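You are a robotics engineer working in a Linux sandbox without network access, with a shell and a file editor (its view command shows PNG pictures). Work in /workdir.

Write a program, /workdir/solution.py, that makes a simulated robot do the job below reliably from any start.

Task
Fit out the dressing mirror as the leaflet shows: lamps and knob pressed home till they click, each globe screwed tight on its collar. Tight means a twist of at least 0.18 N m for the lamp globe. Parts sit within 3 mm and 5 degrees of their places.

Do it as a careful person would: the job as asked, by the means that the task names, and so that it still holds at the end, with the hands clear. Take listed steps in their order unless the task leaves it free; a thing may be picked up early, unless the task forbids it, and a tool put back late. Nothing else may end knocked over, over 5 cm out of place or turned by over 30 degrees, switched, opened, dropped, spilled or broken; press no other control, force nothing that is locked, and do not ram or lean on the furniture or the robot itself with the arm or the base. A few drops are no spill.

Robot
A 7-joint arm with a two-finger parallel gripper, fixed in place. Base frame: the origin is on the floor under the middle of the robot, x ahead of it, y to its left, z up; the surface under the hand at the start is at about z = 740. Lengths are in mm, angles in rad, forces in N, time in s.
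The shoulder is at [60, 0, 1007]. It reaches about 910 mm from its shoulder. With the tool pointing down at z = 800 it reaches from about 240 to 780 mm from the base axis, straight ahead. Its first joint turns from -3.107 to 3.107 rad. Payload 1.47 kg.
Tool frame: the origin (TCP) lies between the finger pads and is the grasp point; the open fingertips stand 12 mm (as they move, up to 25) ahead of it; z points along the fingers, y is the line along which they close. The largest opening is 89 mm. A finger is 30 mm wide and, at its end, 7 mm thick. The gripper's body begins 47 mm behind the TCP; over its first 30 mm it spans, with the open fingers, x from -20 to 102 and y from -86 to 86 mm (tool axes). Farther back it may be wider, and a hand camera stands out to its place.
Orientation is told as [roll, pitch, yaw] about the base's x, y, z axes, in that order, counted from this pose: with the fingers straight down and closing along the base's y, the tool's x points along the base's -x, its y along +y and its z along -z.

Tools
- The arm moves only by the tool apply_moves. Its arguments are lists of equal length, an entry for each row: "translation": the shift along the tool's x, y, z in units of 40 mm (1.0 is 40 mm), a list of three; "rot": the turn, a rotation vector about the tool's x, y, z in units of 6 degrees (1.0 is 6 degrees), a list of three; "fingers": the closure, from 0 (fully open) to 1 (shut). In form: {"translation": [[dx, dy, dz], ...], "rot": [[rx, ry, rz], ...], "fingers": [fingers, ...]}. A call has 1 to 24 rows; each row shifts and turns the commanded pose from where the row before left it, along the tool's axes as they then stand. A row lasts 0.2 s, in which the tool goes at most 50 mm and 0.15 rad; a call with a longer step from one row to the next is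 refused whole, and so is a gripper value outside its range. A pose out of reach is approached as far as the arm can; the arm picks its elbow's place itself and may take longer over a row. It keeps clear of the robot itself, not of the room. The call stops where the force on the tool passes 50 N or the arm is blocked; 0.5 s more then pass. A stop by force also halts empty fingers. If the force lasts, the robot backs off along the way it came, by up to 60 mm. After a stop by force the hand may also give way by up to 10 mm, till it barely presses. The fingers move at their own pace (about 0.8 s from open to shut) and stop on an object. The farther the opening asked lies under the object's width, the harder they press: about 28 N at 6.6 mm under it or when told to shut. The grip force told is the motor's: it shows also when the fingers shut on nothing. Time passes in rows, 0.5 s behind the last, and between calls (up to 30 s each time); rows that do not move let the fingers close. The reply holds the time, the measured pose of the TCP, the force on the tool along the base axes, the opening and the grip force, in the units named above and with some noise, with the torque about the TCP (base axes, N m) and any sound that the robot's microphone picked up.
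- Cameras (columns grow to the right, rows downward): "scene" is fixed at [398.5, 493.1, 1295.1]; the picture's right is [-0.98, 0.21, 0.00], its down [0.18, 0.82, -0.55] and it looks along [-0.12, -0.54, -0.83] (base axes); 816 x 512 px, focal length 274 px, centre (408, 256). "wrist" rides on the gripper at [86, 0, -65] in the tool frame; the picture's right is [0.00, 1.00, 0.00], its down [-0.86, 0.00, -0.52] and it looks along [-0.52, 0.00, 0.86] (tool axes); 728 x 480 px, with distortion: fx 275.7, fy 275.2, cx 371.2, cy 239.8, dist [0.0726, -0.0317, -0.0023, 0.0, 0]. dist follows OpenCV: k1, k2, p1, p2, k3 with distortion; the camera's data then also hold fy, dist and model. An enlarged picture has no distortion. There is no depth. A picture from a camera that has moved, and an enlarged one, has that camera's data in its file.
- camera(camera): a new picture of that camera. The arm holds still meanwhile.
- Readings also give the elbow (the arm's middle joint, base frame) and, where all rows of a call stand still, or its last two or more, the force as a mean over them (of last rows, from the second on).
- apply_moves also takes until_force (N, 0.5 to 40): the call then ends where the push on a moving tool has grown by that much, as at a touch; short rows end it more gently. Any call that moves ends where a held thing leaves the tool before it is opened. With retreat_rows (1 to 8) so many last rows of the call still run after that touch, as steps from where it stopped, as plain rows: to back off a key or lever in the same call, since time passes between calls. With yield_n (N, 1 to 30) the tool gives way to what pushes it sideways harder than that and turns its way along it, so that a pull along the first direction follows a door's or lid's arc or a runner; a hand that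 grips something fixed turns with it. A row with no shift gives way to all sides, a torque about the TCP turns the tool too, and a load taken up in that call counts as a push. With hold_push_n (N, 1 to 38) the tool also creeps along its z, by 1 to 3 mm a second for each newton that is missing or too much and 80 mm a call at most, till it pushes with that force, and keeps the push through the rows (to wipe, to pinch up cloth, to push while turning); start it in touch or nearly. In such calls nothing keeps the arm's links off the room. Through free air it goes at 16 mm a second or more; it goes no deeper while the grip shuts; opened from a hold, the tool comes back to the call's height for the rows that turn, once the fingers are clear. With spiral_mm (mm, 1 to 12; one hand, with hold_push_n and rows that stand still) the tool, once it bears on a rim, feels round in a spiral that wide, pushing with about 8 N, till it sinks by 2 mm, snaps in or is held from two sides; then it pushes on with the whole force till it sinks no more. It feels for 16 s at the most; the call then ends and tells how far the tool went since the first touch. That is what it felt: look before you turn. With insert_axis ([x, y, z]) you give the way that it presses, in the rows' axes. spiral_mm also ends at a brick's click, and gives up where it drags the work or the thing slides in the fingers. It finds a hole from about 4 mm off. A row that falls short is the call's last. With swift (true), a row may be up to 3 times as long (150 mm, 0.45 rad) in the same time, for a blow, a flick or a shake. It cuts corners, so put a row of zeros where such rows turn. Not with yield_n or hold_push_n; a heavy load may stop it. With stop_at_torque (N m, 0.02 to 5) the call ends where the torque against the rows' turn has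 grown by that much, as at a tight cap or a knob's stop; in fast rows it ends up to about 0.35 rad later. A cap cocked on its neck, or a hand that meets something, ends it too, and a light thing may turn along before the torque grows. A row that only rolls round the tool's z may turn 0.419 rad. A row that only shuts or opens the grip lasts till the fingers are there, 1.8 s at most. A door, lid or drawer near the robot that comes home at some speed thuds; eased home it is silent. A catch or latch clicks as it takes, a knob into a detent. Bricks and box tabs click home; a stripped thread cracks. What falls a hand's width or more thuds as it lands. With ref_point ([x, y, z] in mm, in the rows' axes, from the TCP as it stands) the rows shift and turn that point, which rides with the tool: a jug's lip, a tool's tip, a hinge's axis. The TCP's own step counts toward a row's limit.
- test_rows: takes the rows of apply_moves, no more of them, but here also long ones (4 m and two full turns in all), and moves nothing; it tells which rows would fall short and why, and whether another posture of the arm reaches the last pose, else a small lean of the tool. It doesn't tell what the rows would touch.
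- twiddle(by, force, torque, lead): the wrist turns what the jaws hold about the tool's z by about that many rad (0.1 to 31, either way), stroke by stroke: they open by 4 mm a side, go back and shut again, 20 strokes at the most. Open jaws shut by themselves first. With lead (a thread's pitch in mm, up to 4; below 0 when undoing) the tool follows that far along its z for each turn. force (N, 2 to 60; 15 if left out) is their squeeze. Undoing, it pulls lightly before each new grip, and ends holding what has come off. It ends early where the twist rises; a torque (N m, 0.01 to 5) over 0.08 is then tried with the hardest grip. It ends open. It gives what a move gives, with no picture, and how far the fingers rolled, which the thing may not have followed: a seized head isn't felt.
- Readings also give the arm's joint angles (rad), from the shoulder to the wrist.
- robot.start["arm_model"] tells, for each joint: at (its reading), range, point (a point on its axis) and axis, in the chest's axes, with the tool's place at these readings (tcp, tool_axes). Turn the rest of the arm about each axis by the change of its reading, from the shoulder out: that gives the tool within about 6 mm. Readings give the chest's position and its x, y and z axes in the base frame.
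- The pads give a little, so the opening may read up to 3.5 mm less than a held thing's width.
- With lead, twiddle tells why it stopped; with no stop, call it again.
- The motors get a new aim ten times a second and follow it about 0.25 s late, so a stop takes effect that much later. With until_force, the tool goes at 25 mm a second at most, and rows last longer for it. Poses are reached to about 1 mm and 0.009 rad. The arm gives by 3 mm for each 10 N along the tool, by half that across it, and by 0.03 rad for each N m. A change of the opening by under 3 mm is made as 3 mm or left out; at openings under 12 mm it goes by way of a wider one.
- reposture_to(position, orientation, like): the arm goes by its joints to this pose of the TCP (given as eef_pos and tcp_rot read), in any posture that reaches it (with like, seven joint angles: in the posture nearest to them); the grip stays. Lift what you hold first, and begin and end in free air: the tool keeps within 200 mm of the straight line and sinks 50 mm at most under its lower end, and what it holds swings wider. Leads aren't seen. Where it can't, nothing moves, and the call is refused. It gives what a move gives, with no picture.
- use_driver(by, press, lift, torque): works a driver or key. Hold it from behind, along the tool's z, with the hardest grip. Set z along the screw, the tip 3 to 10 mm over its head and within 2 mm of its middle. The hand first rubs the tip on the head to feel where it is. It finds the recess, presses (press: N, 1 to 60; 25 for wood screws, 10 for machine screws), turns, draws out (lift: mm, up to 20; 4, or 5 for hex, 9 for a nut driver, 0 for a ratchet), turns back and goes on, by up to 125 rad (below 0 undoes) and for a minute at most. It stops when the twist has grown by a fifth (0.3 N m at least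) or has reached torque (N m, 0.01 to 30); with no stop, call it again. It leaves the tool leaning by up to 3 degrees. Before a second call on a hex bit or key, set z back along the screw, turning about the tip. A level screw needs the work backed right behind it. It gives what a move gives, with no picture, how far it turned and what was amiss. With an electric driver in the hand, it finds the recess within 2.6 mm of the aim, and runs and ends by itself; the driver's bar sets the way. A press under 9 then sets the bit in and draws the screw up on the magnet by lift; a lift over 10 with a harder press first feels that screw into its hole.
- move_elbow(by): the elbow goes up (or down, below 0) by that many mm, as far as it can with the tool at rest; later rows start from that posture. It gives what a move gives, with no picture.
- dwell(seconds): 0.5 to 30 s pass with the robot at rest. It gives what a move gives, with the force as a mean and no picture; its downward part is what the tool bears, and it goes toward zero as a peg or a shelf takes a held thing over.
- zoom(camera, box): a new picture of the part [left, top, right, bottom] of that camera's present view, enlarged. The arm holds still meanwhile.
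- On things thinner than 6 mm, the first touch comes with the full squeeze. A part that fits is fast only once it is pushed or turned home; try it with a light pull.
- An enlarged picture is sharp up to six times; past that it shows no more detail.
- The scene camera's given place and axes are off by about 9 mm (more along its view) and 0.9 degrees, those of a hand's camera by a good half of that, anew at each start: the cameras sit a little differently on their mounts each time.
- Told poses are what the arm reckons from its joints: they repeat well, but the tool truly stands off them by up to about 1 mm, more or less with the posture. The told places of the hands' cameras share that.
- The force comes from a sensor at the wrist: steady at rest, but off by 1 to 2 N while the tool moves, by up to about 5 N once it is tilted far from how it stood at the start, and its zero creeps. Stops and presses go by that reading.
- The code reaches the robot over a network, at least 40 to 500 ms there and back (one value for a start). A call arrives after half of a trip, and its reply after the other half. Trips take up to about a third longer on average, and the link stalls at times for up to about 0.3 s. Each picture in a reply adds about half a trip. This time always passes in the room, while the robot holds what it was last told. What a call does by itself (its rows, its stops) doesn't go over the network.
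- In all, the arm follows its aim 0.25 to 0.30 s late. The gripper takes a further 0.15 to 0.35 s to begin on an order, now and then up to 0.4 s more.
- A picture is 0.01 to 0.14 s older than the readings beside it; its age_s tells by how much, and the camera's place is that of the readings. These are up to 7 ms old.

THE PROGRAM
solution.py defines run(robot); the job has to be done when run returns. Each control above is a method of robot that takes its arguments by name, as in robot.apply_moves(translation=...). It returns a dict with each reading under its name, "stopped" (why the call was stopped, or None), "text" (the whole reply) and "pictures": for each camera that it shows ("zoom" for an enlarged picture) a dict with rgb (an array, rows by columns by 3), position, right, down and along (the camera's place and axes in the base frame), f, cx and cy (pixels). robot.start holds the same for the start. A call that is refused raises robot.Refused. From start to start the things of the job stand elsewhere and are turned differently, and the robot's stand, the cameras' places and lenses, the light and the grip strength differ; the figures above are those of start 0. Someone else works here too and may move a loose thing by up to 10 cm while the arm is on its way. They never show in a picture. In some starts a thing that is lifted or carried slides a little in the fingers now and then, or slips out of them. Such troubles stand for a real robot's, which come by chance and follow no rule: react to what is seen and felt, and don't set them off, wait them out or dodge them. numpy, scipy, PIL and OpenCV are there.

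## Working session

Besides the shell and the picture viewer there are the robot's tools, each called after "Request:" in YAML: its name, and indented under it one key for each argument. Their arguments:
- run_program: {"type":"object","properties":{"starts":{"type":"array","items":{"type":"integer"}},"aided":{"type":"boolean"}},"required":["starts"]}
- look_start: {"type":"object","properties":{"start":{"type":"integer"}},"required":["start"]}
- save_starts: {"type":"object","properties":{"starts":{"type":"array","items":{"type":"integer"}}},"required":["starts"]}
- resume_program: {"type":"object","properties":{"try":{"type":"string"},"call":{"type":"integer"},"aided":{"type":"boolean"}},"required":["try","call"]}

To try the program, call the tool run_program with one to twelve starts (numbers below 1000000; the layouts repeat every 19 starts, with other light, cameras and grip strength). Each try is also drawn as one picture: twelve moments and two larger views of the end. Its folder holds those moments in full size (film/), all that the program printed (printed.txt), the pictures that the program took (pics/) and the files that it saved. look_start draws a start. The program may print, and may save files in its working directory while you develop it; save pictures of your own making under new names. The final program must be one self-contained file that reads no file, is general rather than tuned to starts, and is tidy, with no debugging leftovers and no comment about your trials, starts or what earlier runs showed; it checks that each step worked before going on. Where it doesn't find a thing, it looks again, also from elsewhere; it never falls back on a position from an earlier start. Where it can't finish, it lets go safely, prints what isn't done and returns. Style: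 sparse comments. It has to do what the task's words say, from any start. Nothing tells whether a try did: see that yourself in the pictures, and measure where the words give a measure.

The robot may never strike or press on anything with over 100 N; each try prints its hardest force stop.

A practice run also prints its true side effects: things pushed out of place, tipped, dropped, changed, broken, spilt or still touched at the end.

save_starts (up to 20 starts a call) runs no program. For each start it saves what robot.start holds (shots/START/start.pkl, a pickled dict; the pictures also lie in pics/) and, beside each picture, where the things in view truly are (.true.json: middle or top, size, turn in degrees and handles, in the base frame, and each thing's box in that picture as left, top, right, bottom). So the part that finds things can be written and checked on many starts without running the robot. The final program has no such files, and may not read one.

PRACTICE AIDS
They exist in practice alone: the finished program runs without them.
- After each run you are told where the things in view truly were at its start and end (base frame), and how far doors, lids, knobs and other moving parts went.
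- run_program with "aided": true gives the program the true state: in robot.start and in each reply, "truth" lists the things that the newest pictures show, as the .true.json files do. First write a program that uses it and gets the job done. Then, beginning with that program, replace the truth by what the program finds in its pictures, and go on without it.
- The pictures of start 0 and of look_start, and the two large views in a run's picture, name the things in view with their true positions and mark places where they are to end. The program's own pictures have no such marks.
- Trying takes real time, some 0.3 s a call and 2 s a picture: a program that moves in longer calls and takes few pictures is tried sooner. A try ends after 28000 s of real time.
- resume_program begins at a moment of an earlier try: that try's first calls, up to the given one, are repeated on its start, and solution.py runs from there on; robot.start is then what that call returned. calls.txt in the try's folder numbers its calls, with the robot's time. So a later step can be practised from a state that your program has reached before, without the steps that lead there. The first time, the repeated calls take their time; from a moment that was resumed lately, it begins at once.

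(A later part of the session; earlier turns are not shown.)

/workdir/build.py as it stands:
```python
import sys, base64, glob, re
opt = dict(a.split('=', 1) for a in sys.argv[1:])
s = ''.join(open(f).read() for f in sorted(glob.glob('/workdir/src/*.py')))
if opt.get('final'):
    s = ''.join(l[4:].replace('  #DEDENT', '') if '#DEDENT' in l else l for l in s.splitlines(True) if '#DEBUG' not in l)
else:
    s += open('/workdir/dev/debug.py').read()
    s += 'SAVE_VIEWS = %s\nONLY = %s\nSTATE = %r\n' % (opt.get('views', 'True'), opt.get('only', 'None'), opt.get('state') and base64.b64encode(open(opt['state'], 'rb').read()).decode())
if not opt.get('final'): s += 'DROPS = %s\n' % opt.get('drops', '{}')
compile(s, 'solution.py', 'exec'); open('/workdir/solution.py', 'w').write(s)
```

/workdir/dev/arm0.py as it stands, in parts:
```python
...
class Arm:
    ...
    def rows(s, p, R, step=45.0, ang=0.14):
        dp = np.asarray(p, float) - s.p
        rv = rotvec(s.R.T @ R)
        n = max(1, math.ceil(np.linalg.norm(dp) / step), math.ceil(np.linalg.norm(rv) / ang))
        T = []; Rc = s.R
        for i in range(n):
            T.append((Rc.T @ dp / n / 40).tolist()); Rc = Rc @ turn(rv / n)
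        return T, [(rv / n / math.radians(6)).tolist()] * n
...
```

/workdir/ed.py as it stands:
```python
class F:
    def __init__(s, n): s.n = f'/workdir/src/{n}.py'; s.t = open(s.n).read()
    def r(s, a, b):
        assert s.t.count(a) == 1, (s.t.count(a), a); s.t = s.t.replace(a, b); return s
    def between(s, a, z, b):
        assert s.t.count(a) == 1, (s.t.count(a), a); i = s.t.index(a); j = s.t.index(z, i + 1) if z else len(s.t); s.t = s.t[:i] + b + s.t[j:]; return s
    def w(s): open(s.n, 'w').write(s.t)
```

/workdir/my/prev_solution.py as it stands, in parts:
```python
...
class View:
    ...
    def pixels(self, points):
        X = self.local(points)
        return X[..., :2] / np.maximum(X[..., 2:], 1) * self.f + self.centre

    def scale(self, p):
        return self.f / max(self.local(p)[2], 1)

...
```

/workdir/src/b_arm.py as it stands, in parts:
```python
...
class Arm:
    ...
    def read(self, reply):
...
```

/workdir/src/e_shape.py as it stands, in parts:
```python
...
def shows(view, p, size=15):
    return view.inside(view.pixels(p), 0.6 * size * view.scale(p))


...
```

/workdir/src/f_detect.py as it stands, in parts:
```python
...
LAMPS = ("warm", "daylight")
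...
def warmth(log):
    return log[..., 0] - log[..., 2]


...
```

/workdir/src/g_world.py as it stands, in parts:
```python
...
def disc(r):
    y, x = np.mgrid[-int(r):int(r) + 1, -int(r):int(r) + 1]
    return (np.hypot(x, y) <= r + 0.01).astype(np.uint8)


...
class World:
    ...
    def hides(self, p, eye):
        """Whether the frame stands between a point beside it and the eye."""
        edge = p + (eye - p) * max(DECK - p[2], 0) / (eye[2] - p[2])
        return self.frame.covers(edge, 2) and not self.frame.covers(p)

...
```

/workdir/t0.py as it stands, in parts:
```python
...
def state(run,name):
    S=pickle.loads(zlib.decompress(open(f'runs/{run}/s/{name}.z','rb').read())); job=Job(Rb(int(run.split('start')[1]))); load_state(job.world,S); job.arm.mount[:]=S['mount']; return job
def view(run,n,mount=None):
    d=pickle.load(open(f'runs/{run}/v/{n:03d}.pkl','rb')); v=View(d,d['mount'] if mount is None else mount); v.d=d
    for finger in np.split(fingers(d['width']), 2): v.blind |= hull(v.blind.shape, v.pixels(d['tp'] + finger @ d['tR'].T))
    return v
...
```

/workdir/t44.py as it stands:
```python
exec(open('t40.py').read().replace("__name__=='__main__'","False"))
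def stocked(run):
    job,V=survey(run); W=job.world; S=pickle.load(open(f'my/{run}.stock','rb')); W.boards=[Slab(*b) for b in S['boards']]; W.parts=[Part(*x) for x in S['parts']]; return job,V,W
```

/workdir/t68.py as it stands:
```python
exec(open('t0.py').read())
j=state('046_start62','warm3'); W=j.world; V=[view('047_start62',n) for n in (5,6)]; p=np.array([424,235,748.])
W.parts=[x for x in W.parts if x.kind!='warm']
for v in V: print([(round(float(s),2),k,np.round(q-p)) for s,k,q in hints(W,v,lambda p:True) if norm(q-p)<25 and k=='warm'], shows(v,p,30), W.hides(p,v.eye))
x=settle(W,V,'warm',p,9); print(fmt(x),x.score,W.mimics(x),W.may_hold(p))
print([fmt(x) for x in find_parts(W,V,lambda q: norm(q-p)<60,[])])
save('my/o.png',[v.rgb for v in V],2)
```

View /workdir/my/o.png

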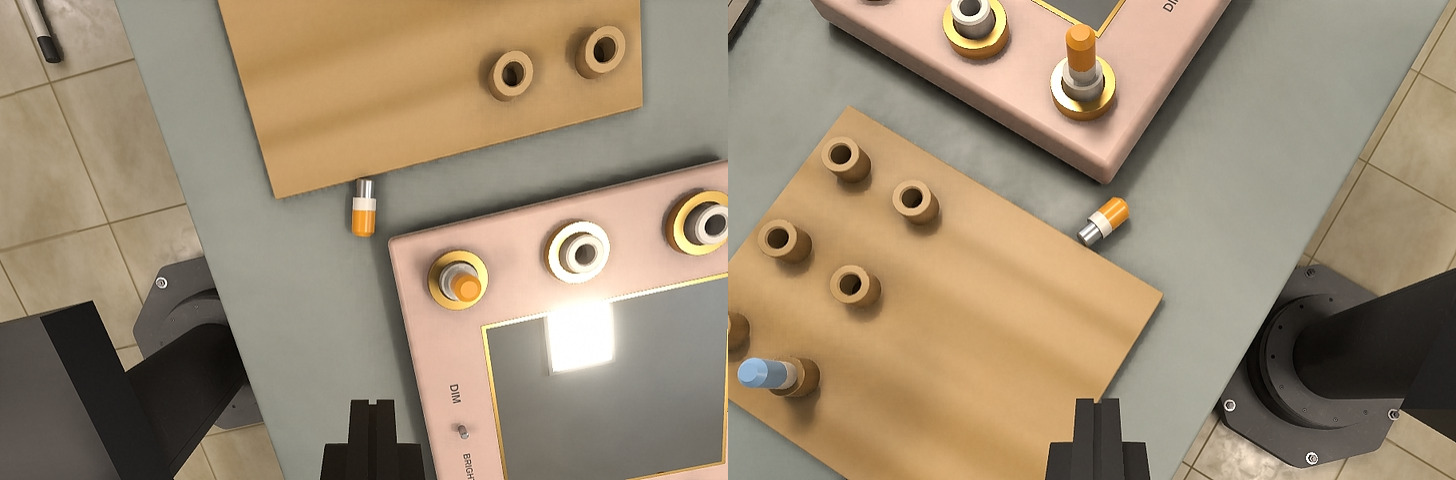

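```bash
cd /workdir; cat > t69.py <<'E'
exec(open('t0.py').read())
j=state('046_start62','warm3'); W=j.world; print(W.white)
def measure(v,W,p,kind):
    u=v.pixels(p); s=v.scale(p); r=int(24*s); x0,y0=max(int(u[0])-r,0),max(int(u[1])-r,0)
    shade=warmth(v.log-W.white)[y0:int(u[1])+r,x0:int(u[0])+r]; out=[]
    for th,close in (((1.05,0),(1.05,1),(0.92,1)) if kind=='warm' else ((-0.25,0),(-0.25,1),(-0.2,1))):
        m=((shade>th) if kind=='warm' else (shade<th)).astype(np.uint8)
        if close: m=cv2.morphologyEx(m,cv2.MORPH_CLOSE,disc(max(2,2*s)))
        out.append(cv2.distanceTransform(m,cv2.DIST_L2,5).max()/s/9)
    return out
for n in (5,6): print(np.round(measure(view('047_start62',n),W,np.array([424,235,748.]),'warm'),2))
R={'warm':[],'daylight':[]}
for run in sorted(glob.glob('runs/04[1-6]_*')):
    run=run[5:]
    if not os.path.exists(f'runs/{run}/s/collar0.z'): continue
    W=state(run,'collar0').world; L=[x for x in W.parts if x.kind in LAMPS]; rows={k:[] for k in LAMPS}
    for n in range(5,14):
        v=view(run,n,state(run,'collar0').arm.mount if n==5 else v.mount)
        for x in L:
            if shows(v,x.p,40) and not W.hides(x.p,v.eye): rows[x.kind].append(measure(v,W,x.p,x.kind))
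    for k in LAMPS: R[k]+=rows[k]
    print(run,{k:np.round((np.array(rows[k])<0.28).mean(0),2) for k in LAMPS})
for k in LAMPS: print(k,len(R[k]),(np.array(R[k])<0.28).mean(0),(np.array(R[k])>1.2).mean(0))
E
python3 t69.py
```

```text
[ 0.06  0.   -0.08]
[0.23 0.39 0.46]
[0.2  0.46 0.71]
041_start1 {'warm': array([0.12, 0.12, 0.  ]), 'daylight': array([0., 0., 0.])}
041_start17 {'warm': array([0., 0., 0.]), 'daylight': array([0., 0., 0.])}
041_start18 {'warm': array([0.18, 0.09, 0.  ]), 'daylight': array([0., 0., 0.])}
041_start4 {'warm': array([0.22, 0.22, 0.  ]), 'daylight': array([0., 0., 0.])}
042_start21 {'warm': array([0.11, 0.  , 0.  ]), 'daylight': array([0., 0., 0.])}
042_start25 {'warm': array([0.22, 0.  , 0.  ]), 'daylight': array([0., 0., 0.])}
042_start28 {'warm': array([0., 0., 0.]), 'daylight': array([0., 0., 0.])}
042_start31 {'warm': array([0.11, 0.  , 0.  ]), 'daylight': array([0., 0., 0.])}
042_start32 {'warm': array([0.15, 0.  , 0.  ]), 'daylight': array([0., 0., 0.])}
042_start35 {'warm': array([0.09, 0.  , 0.  ]), 'daylight': array([0., 0., 0.])}
042_start36 {'warm': array([0., 0., 0.]), 'daylight': array([0., 0., 0.])}
044_start38 {'warm': array([0.2, 0.2, 0.1]), 'daylight': array([0., 0., 0.])}
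044_start41 {'warm': array([0.11, 0.11, 0.11]), 'daylight': array([0., 0., 0.])}
044_start46 {'warm': array([0.22, 0.  , 0.  ]), 'daylight': array([0., 0., 0.])}
044_start53 {'warm': array([0.1, 0.1, 0. ]), 'daylight': array([0., 0., 0.])}
045_start38 {'warm': array([0.2, 0.2, 0.1]), 'daylight': array([0., 0., 0.])}
045_start41 {'warm': array([0.11, 0.11, 0.11]), 'daylight': array([0., 0., 0.])}
045_start46 {'warm': array([0.22, 0.  , 0.  ]), 'daylight': array([0., 0., 0.])}
045_start53 {'warm': array([0.09, 0.09, 0.  ]), 'daylight': array([0., 0., 0.])}
046_start58 {'warm': array([0., 0., 0.]), 'daylight': array([0., 0., 0.])}
046_start62 {'warm': array([0.3, 0. , 0. ]), 'daylight': array([0., 0., 0.])}
046_start67 {'warm': array([0., 0., 0.]), 'daylight': array([0., 0., 0.])}
046_start71 {'warm': array([0.2, 0.1, 0. ]), 'daylight': array([0., 0., 0.])}
warm 222 [0.13 0.06 0.02] [0. 0. 0.]
daylight 114 [0. 0. 0.] [0. 0. 0.]
```

```bash
cd /workdir; cat t56.py | head -30; python3 - <<'E'
from ed import F
F('f_detect').r('''    for kind, mask, size in (("warm", shade > 1.05, 9), ("daylight", shade < -0.25, 9), ("globe", glassy, 23)):''','''    orange = cv2.morphologyEx(shade, cv2.MORPH_CLOSE, disc(3)) > 0.92
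    for kind, mask, size in (("warm", shade > 1.05, 9), ("warm", orange, 9), ("daylight", shade < -0.25, 9), ("globe", glassy, 23)):''').w()
E
python3 t68.py
```

```text
exec(open('t44.py').read())
def debug_stock(*a): pass
for run in sys.argv[1:]:
    job,V=survey(run); W=job.world; old=W.parts; W.parts=[]; t=time.time()
    W.chart(V); job.restock(V); print(run,'%.0fs'%(time.time()-t),[len(W.stock(k)) for k in SHAPES], [(x.kind[0],round(tilt(x.axis)/DEG),round(float(x.score),2)) for x in W.parts if x.kind!="cup" and x.score<0.92], 'new',[(x.kind,x.p.round(),round(float(x.score),2)) for x in W.parts if not any(y.kind==x.kind and norm(y.p-x.p)<6 for y in old)],'lost',[(x.kind,x.p.round()) for x in old if not any(y.kind==x.kind and norm(y.p-x.p)<6 for y in W.parts)],flush=True)
[(0.61, 'warm', array([-5., -8.,  1.]))] True False
[(0.61, 'warm', array([ -2., -11.,   1.]))] True False
warm[424.63 235.41 747.86] t90 1.1670938944435474 False True
['warm[424.63 235.42 747.88] t90']
```

```bash
cd /workdir; (timeout 560 python3 t56.py 046_start62 046_start58 042_start25 042_start32 > my/r1.txt 2>&1 &) ; timeout 560 python3 t56.py 046_start67 046_start71 041_start4 041_start18 > my/r2.txt 2>&1; sleep 10; cat my/r1.txt my/r2.txt | cut -c1-420; grep -h 'collar 0 real' runs/04[126]*/log.txt | tr '\n' ';'
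```

```text
046_start62 128s [6, 4, 2, 6, 1, 5] [] new [] lost []
046_start58 120s [6, 4, 2, 6, 2, 6] [('k', 89, 0.71)] new [] lost []
042_start25 121s [6, 4, 2, 6, 1, 6] [] new [] lost []
042_start32 155s [6, 4, 2, 6, 1, 6] [('g', 80, 0.88)] new [] lost []
046_start67 153s [6, 4, 2, 6, 1, 6] [('k', 0, 0.9)] new [] lost []
046_start71 148s [6, 4, 2, 6, 1, 6] [] new [] lost []
041_start4 111s [6, 4, 2, 6, 1, 6] [] new [] lost []
041_start18 134s [6, 4, 2, 6, 1, 6] [('g', 3, 0.88), ('g', 0, 0.81), ('g', 1, 0.75)] new [] lost []
  79 #17 ===== collar 0 real 210;  53 #17 ===== collar 0 real 190;  54 #17 ===== collar 0 real 169;  61 #17 ===== collar 0 real 120;  55 #17 ===== collar 0 real 309;  60 #17 ===== collar 0 real 318;  65 #17 ===== collar 0 real 317;  63 #17 ===== collar 0 real 295;  59 #17 ===== collar 0 real 338;  53 #17 ===== collar 0 real 263;  54 #17 ===== collar 0 real 302;  72 #17 ===== collar 0 real 454;  60 #17 ===== collar 0 real 438;  56 #17 ===== collar 0 real 468;  59 #17 ===== collar 0 real 444;
```

```bash
cd /workdir; python3 build.py final=1; wc solution.py; grep -n -i -E 'debug|note\(|truth|open\(|pickle|TODO|start [0-9]' solution.py; python3 -m pyflakes solution.py 2>&1 | head; awk 'length>130{print FILENAME":"FNR": "length}' solution.py; python3 - <<'E'
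import ast,re
s=open('/workdir/solution.py').read(); t=ast.parse(s)
names=[]
for n in ast.walk(t):
    if isinstance(n,(ast.FunctionDef,ast.ClassDef)): names.append(n.name)
for n in t.body:
    if isinstance(n,ast.Assign):
        for x in ast.walk(n.targets[0]):
            if isinstance(x,ast.Name): names.append(x.id)
    if isinstance(n,(ast.Import,ast.ImportFrom)): names+=[a.asname or a.name for a in n.names]
print('unused:',[n for n in set(names) if len(re.findall(r'\b'+n+r'\b',s))<2])
for f in ast.walk(t):
    if isinstance(f,ast.FunctionDef):
        st={x.id for x in ast.walk(f) if isinstance(x,ast.Name) and isinstance(x.ctx,ast.Store)}|{a.arg for a in f.args.args}
        ld={x.id for x in ast.walk(f) if isinstance(x,ast.Name) and isinstance(x.ctx,ast.Load)}
        u=st-ld-{'_','self'}
        if u: print(f.name,u)
E
sed -n '/^# -* the job/,$p' solution.py | sed -n '150,330p'
```

```text
 1718 10645 81182 solution.py
python3.13: No module named pyflakes
solution.py:719: 132
solution.py:1284: 131
solution.py:1594: 135
unused: ['run']
                if again is None or again.score < CREDIBLE:
                    continue
                part.p, part.axis, part.score = again.p, again.axis, again.score
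            known.append(part)

        def allowed(p):
            return world.may_hold(p) and (on_frame or not world.frame.covers(p)) and any(shows(v, p, 30) for v in views)

        world.parts = find_parts(world, views, allowed, known)

    def probe(self, kind, number):
        """Looks from three sides for a part that has come to rest on a seat, and tells whether there is one."""
        world, p = self.world, self.world.seat(number, SEATED[kind] + 8)
        views = [view for side in (0, 1.5, -1.5) for view in self.look(p, 210, 60, side, 0.45)]
        part = settle(world, views, kind, p, 14) if len(views) > 1 else None
        if part is None or part.score < CREDIBLE:
            return False
        world.parts = [x for x in world.parts if not x.overlaps(part)] + [part]
        return True

    def search(self, kind, number):
        """The loose parts of a kind; looks where one strayed, and ever wider while there is none."""
        world = self.world
        if self.strayed is not None:
            place, self.strayed = at_height(self.strayed, BOARD), None
            if world.frame.covers(place, 120):
                self.refind_frame()
            self.restock(self.look(place, 300, 160) + self.look(place, 280, 150, lean=0.45), on_frame=True)
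            if norm(world.seat(number, BOARD) - place) < 60 and not any(world.frame.covers(x.p) for x in world.stock(kind)):
                self.probe(kind, number)
        for spots, sure in SEARCHES:
            if any(part.score > sure for part in world.stock(kind)):
                break
            self.refind_frame()
            self.restock(self.sweep(spots), on_frame=True)
        if not world.stock(kind):
            raise Stuck(f"no loose {kind} is to be found")
        return world.stock(kind)

    def effort(self, part):
        """The cost of taking a part; one that lies on the frame is in the way and goes first."""
        grasp = plan_grasp(self.world, part)
        doubt = 3 * len(part.failed) + 100 * max(0.9 - part.score, 0)
        return (grasp.cost if grasp else 60) + doubt - 20 * self.world.frame.covers(part.p)

    # ---- taking and holding

    def drag(self, part):
        """Drags a hemmed-in part into the open with a light touch from above."""
        arm, drag = self.arm, plan_drag(self.world, part)
        part.failed += (DOWN,)
        if drag:
            p, R, shift = drag
            arm.grip(0)
            self.travel(p + HOVER * UP, R)
            self.strayed = part.p + shift / 2
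            if not arm.move(p + 3 * UP, step=3, until_force=5):
                arm.move(p - 4 * UP, step=0.5, until_force=3)
                arm.move(arm.aim[0] - UP)
                arm.move(arm.aim[0] + shift, step=2, until_force=8)
            self.go(arm.aim[0] + HOVER * UP)

    def line_up(self, part, views):
        """Hovers over a part, looks at it once more and gives the way to take it, or None."""
        world, arm = self.world, self.arm
        grasp = plan_grasp(world, part)
        for looks in range(4):
            if grasp is None:
                break
            arm.grip(grasp.opening + 8)
            self.travel(grasp.above(HOVER), grasp.R)
            if looks == 3:
                break
            views = [*views[:1], self.snap((part.p, 36))]
            again = resettle(world, views, part)
            if again is None or likeness(views[-1:], part.kind, again.p, again.axis) < 0.4:
                part.failed += (grasp.R,)
                raise Setback(f"the {part.kind} does not show under the hand")
            part.p, part.axis = again.p, again.axis
            before, grasp = grasp, plan_grasp(world, part, grasp.R)
            if grasp and norm(rotvec(before.R.T @ grasp.R)) < 0.3:
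                break
        return grasp

    def grasp(self, part, views=()):
        """Shuts the fingers on a part."""
        world, arm = self.world, self.arm
        grasp = self.line_up(part, views)
        if grasp is None:
            self.drag(part)
            raise Setback(f"there is no room to take the {part.kind}")
        part.failed += (grasp.R,)
        self.go(grasp.above(HOVER - 10), grasp.R, opening=grasp.opening)
        if arm.move(grasp.p, step=3, until_force=5):
            if arm.p[2] > grasp.p[2] + 2:
                raise Setback(f"the fingers met something beside the {part.kind}")
            arm.move(arm.p + 0.7 * UP)
        arm.grip(0)
        if not (40 if part.kind == "globe" else 12) < arm.width < grasp.width + 3:
            arm.grip(grasp.opening)
            if part.kind == "globe":
                world.parts.remove(part)
                self.strayed = part.p
            raise Setback(f"the fingers missed the {part.kind}")
        self.held = Part(part.kind, (part.p - arm.p) @ arm.R * [1, 0, 1], part.axis @ arm.R)
        return grasp

    def pick(self, part):
        world, arm = self.world, self.arm
        others = [x for x in world.parts if x is not part]
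        views = self.look(part.p, 225, 80)
        if part.failed:
            views += self.look(part.p, 200, 70, 1.5 * (-1) ** len(part.failed), 0.4)
        self.restock(views)
        twins = [x for x in world.parts if x.kind == part.kind and x not in others]
        if not twins:
            self.strayed = part.p
            raise Setback(f"the {part.kind} is not where it was")
        part = min(twins, key=lambda x: norm(x.p - part.p))
        grasp = self.grasp(part, views)
        if world.frame.covers(part.p) and arm.move(grasp.above(8), step=1.5, until_force=5) and arm.width > 10:
            self.let_go()
            raise Setback(f"that {part.kind} is fast on the frame")
        world.parts.remove(part)
        self.go(grasp.above(HOVER), step=15)
        if arm.width < grasp.width - 3.5:
            self.gauge(self.snap((self.carried().p, 34)))

    def check_hold(self):
        if self.held and (self.arm.width < 10 or self.arm.stopped):
            self.arm.grip(0)
        if self.held and self.arm.width < 10:
            kind, self.strayed, self.held = self.held.kind, self.carried().p, None
            raise Setback(f"the {kind} slipped from the fingers")

    def gauge(self, view):
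        """Measures how the held part lies in the fingers: near the pose it should have, else in any pose."""
        self.check_hold()
        arm, held, view = self.arm, self.held, copy.copy(view)
        view.blind = np.zeros_like(view.blind)
        crosswise = held.kind in LAMPS and arm.width < 19
        if crosswise:
            held.axis = unit(held.axis * [1, 0, 1])
        load = self.carried()

        def swung(angles):
            return [turn(arm.R[:, 1] * angle * DEG) @ load.axis for angle in angles]

        anyhow = [swung(range(a, a + 60, 8)) for a in range(0, 360, 60)] if crosswise else [EVERY_WAY]
        least, (fair, sure) = 0.6, (1.1, 1.35) if held.kind in LAMPS else (0.6, 0.85)
        for fans, reach in (([swung((0, -12, 12, -25, 25))], 7), (anyhow, 16)):
            guesses = [guess for axes in fans for guess in guess_poses(view, load.shape, load.p, axes, reach, 3)]
            fits = [fit([view], load.shape, p, axis, True, 0.05) for p, axis in [(load.p, load.axis)] + guesses]
            scores = [support([view], load.shape, *pose) / USUAL_SUPPORT[load.kind] for pose in fits]
            p, axis = fits[int(np.argmax(scores + np.eye(len(fits))[0] * 0.08))]
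            if max(scores) > least:
                held.p, held.axis = (p - arm.p) @ arm.R, axis @ arm.R
            if max(scores) > sure:
                break
            least = max(max(scores) + 0.2, fair)
        if held.kind == "collar" and held.axis[2] > 0:
            held.axis = -held.axis

    def let_go(self):
        self.arm.grip(self.arm.width + 11)
        self.held = None

    def lay_down(self):
        """Lays the held part on a free spot, so that it can be taken in a better way."""
        world, arm, before = self.world, self.arm, None
        for _ in range(4):
            pose = plan_laying(world, self.held, arm.width, arm.p, before)
            if pose is None:
                raise Setback("there is no free spot within reach")
            p, R = pose
            if before is not None and norm(rotvec(before[1].T @ R)) < 0.3 and norm(before[0] - p) < 25:
                break
            self.travel(p + HOVER * UP, R)
            self.gauge(self.snap((self.carried().p, 34)))
            before = pose
        self.travel(p + 30 * UP, R)
```

```bash
cd /workdir && wc -l solution.py && grep -c DEBUG solution.py; python3 -c "import ast;ast.parse(open('solution.py').read());print('ok')"; cp solution.py my/final_v1.py; head -60 solution.py
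```

```text
1718 solution.py
0
ok
"""Fits out the dressing mirror: collars, warm lamps, daylight lamps, globes, knob."""
import copy
import math
from dataclasses import dataclass

import cv2
import numpy as np
from scipy.ndimage import minimum_filter1d
from scipy.optimize import least_squares
from scipy.spatial.transform import Rotation

UP = np.array([0.0, 0.0, 1.0])
DEG = math.pi / 180
TABLE, BOARD, DECK, RIM = 740.0, 748.0, 768.0, 786.0


class Setback(Exception):
    """A step went wrong in a way that another attempt may mend."""


def norm(v):
    return np.linalg.norm(v, axis=-1)


def unit(v):
    v = np.asarray(v, float)
    return v / (norm(v)[..., None] + 1e-12)


def turn(v):
    return cv2.Rodrigues(np.asarray(v, float))[0]


def rotvec(R):
    return Rotation.from_matrix(R).as_rotvec()


def flat(angle):
    return np.array([math.cos(angle), math.sin(angle), 0.0])


def heading(v):
    return math.atan2(v[1], v[0])


def wrap(angle):
    return (angle + math.pi) % math.tau - math.pi


def tilt(axis):
    return math.acos(np.clip(axis[2], -1, 1))


def leaning(angle, toward):
    return math.cos(angle) * UP + math.sin(angle) * flat(toward)


def basis(axis):
    x = unit(np.cross([0.31, 0.9, 0.3], axis))
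    return np.stack([x, np.cross(axis, x), axis], 1)
```

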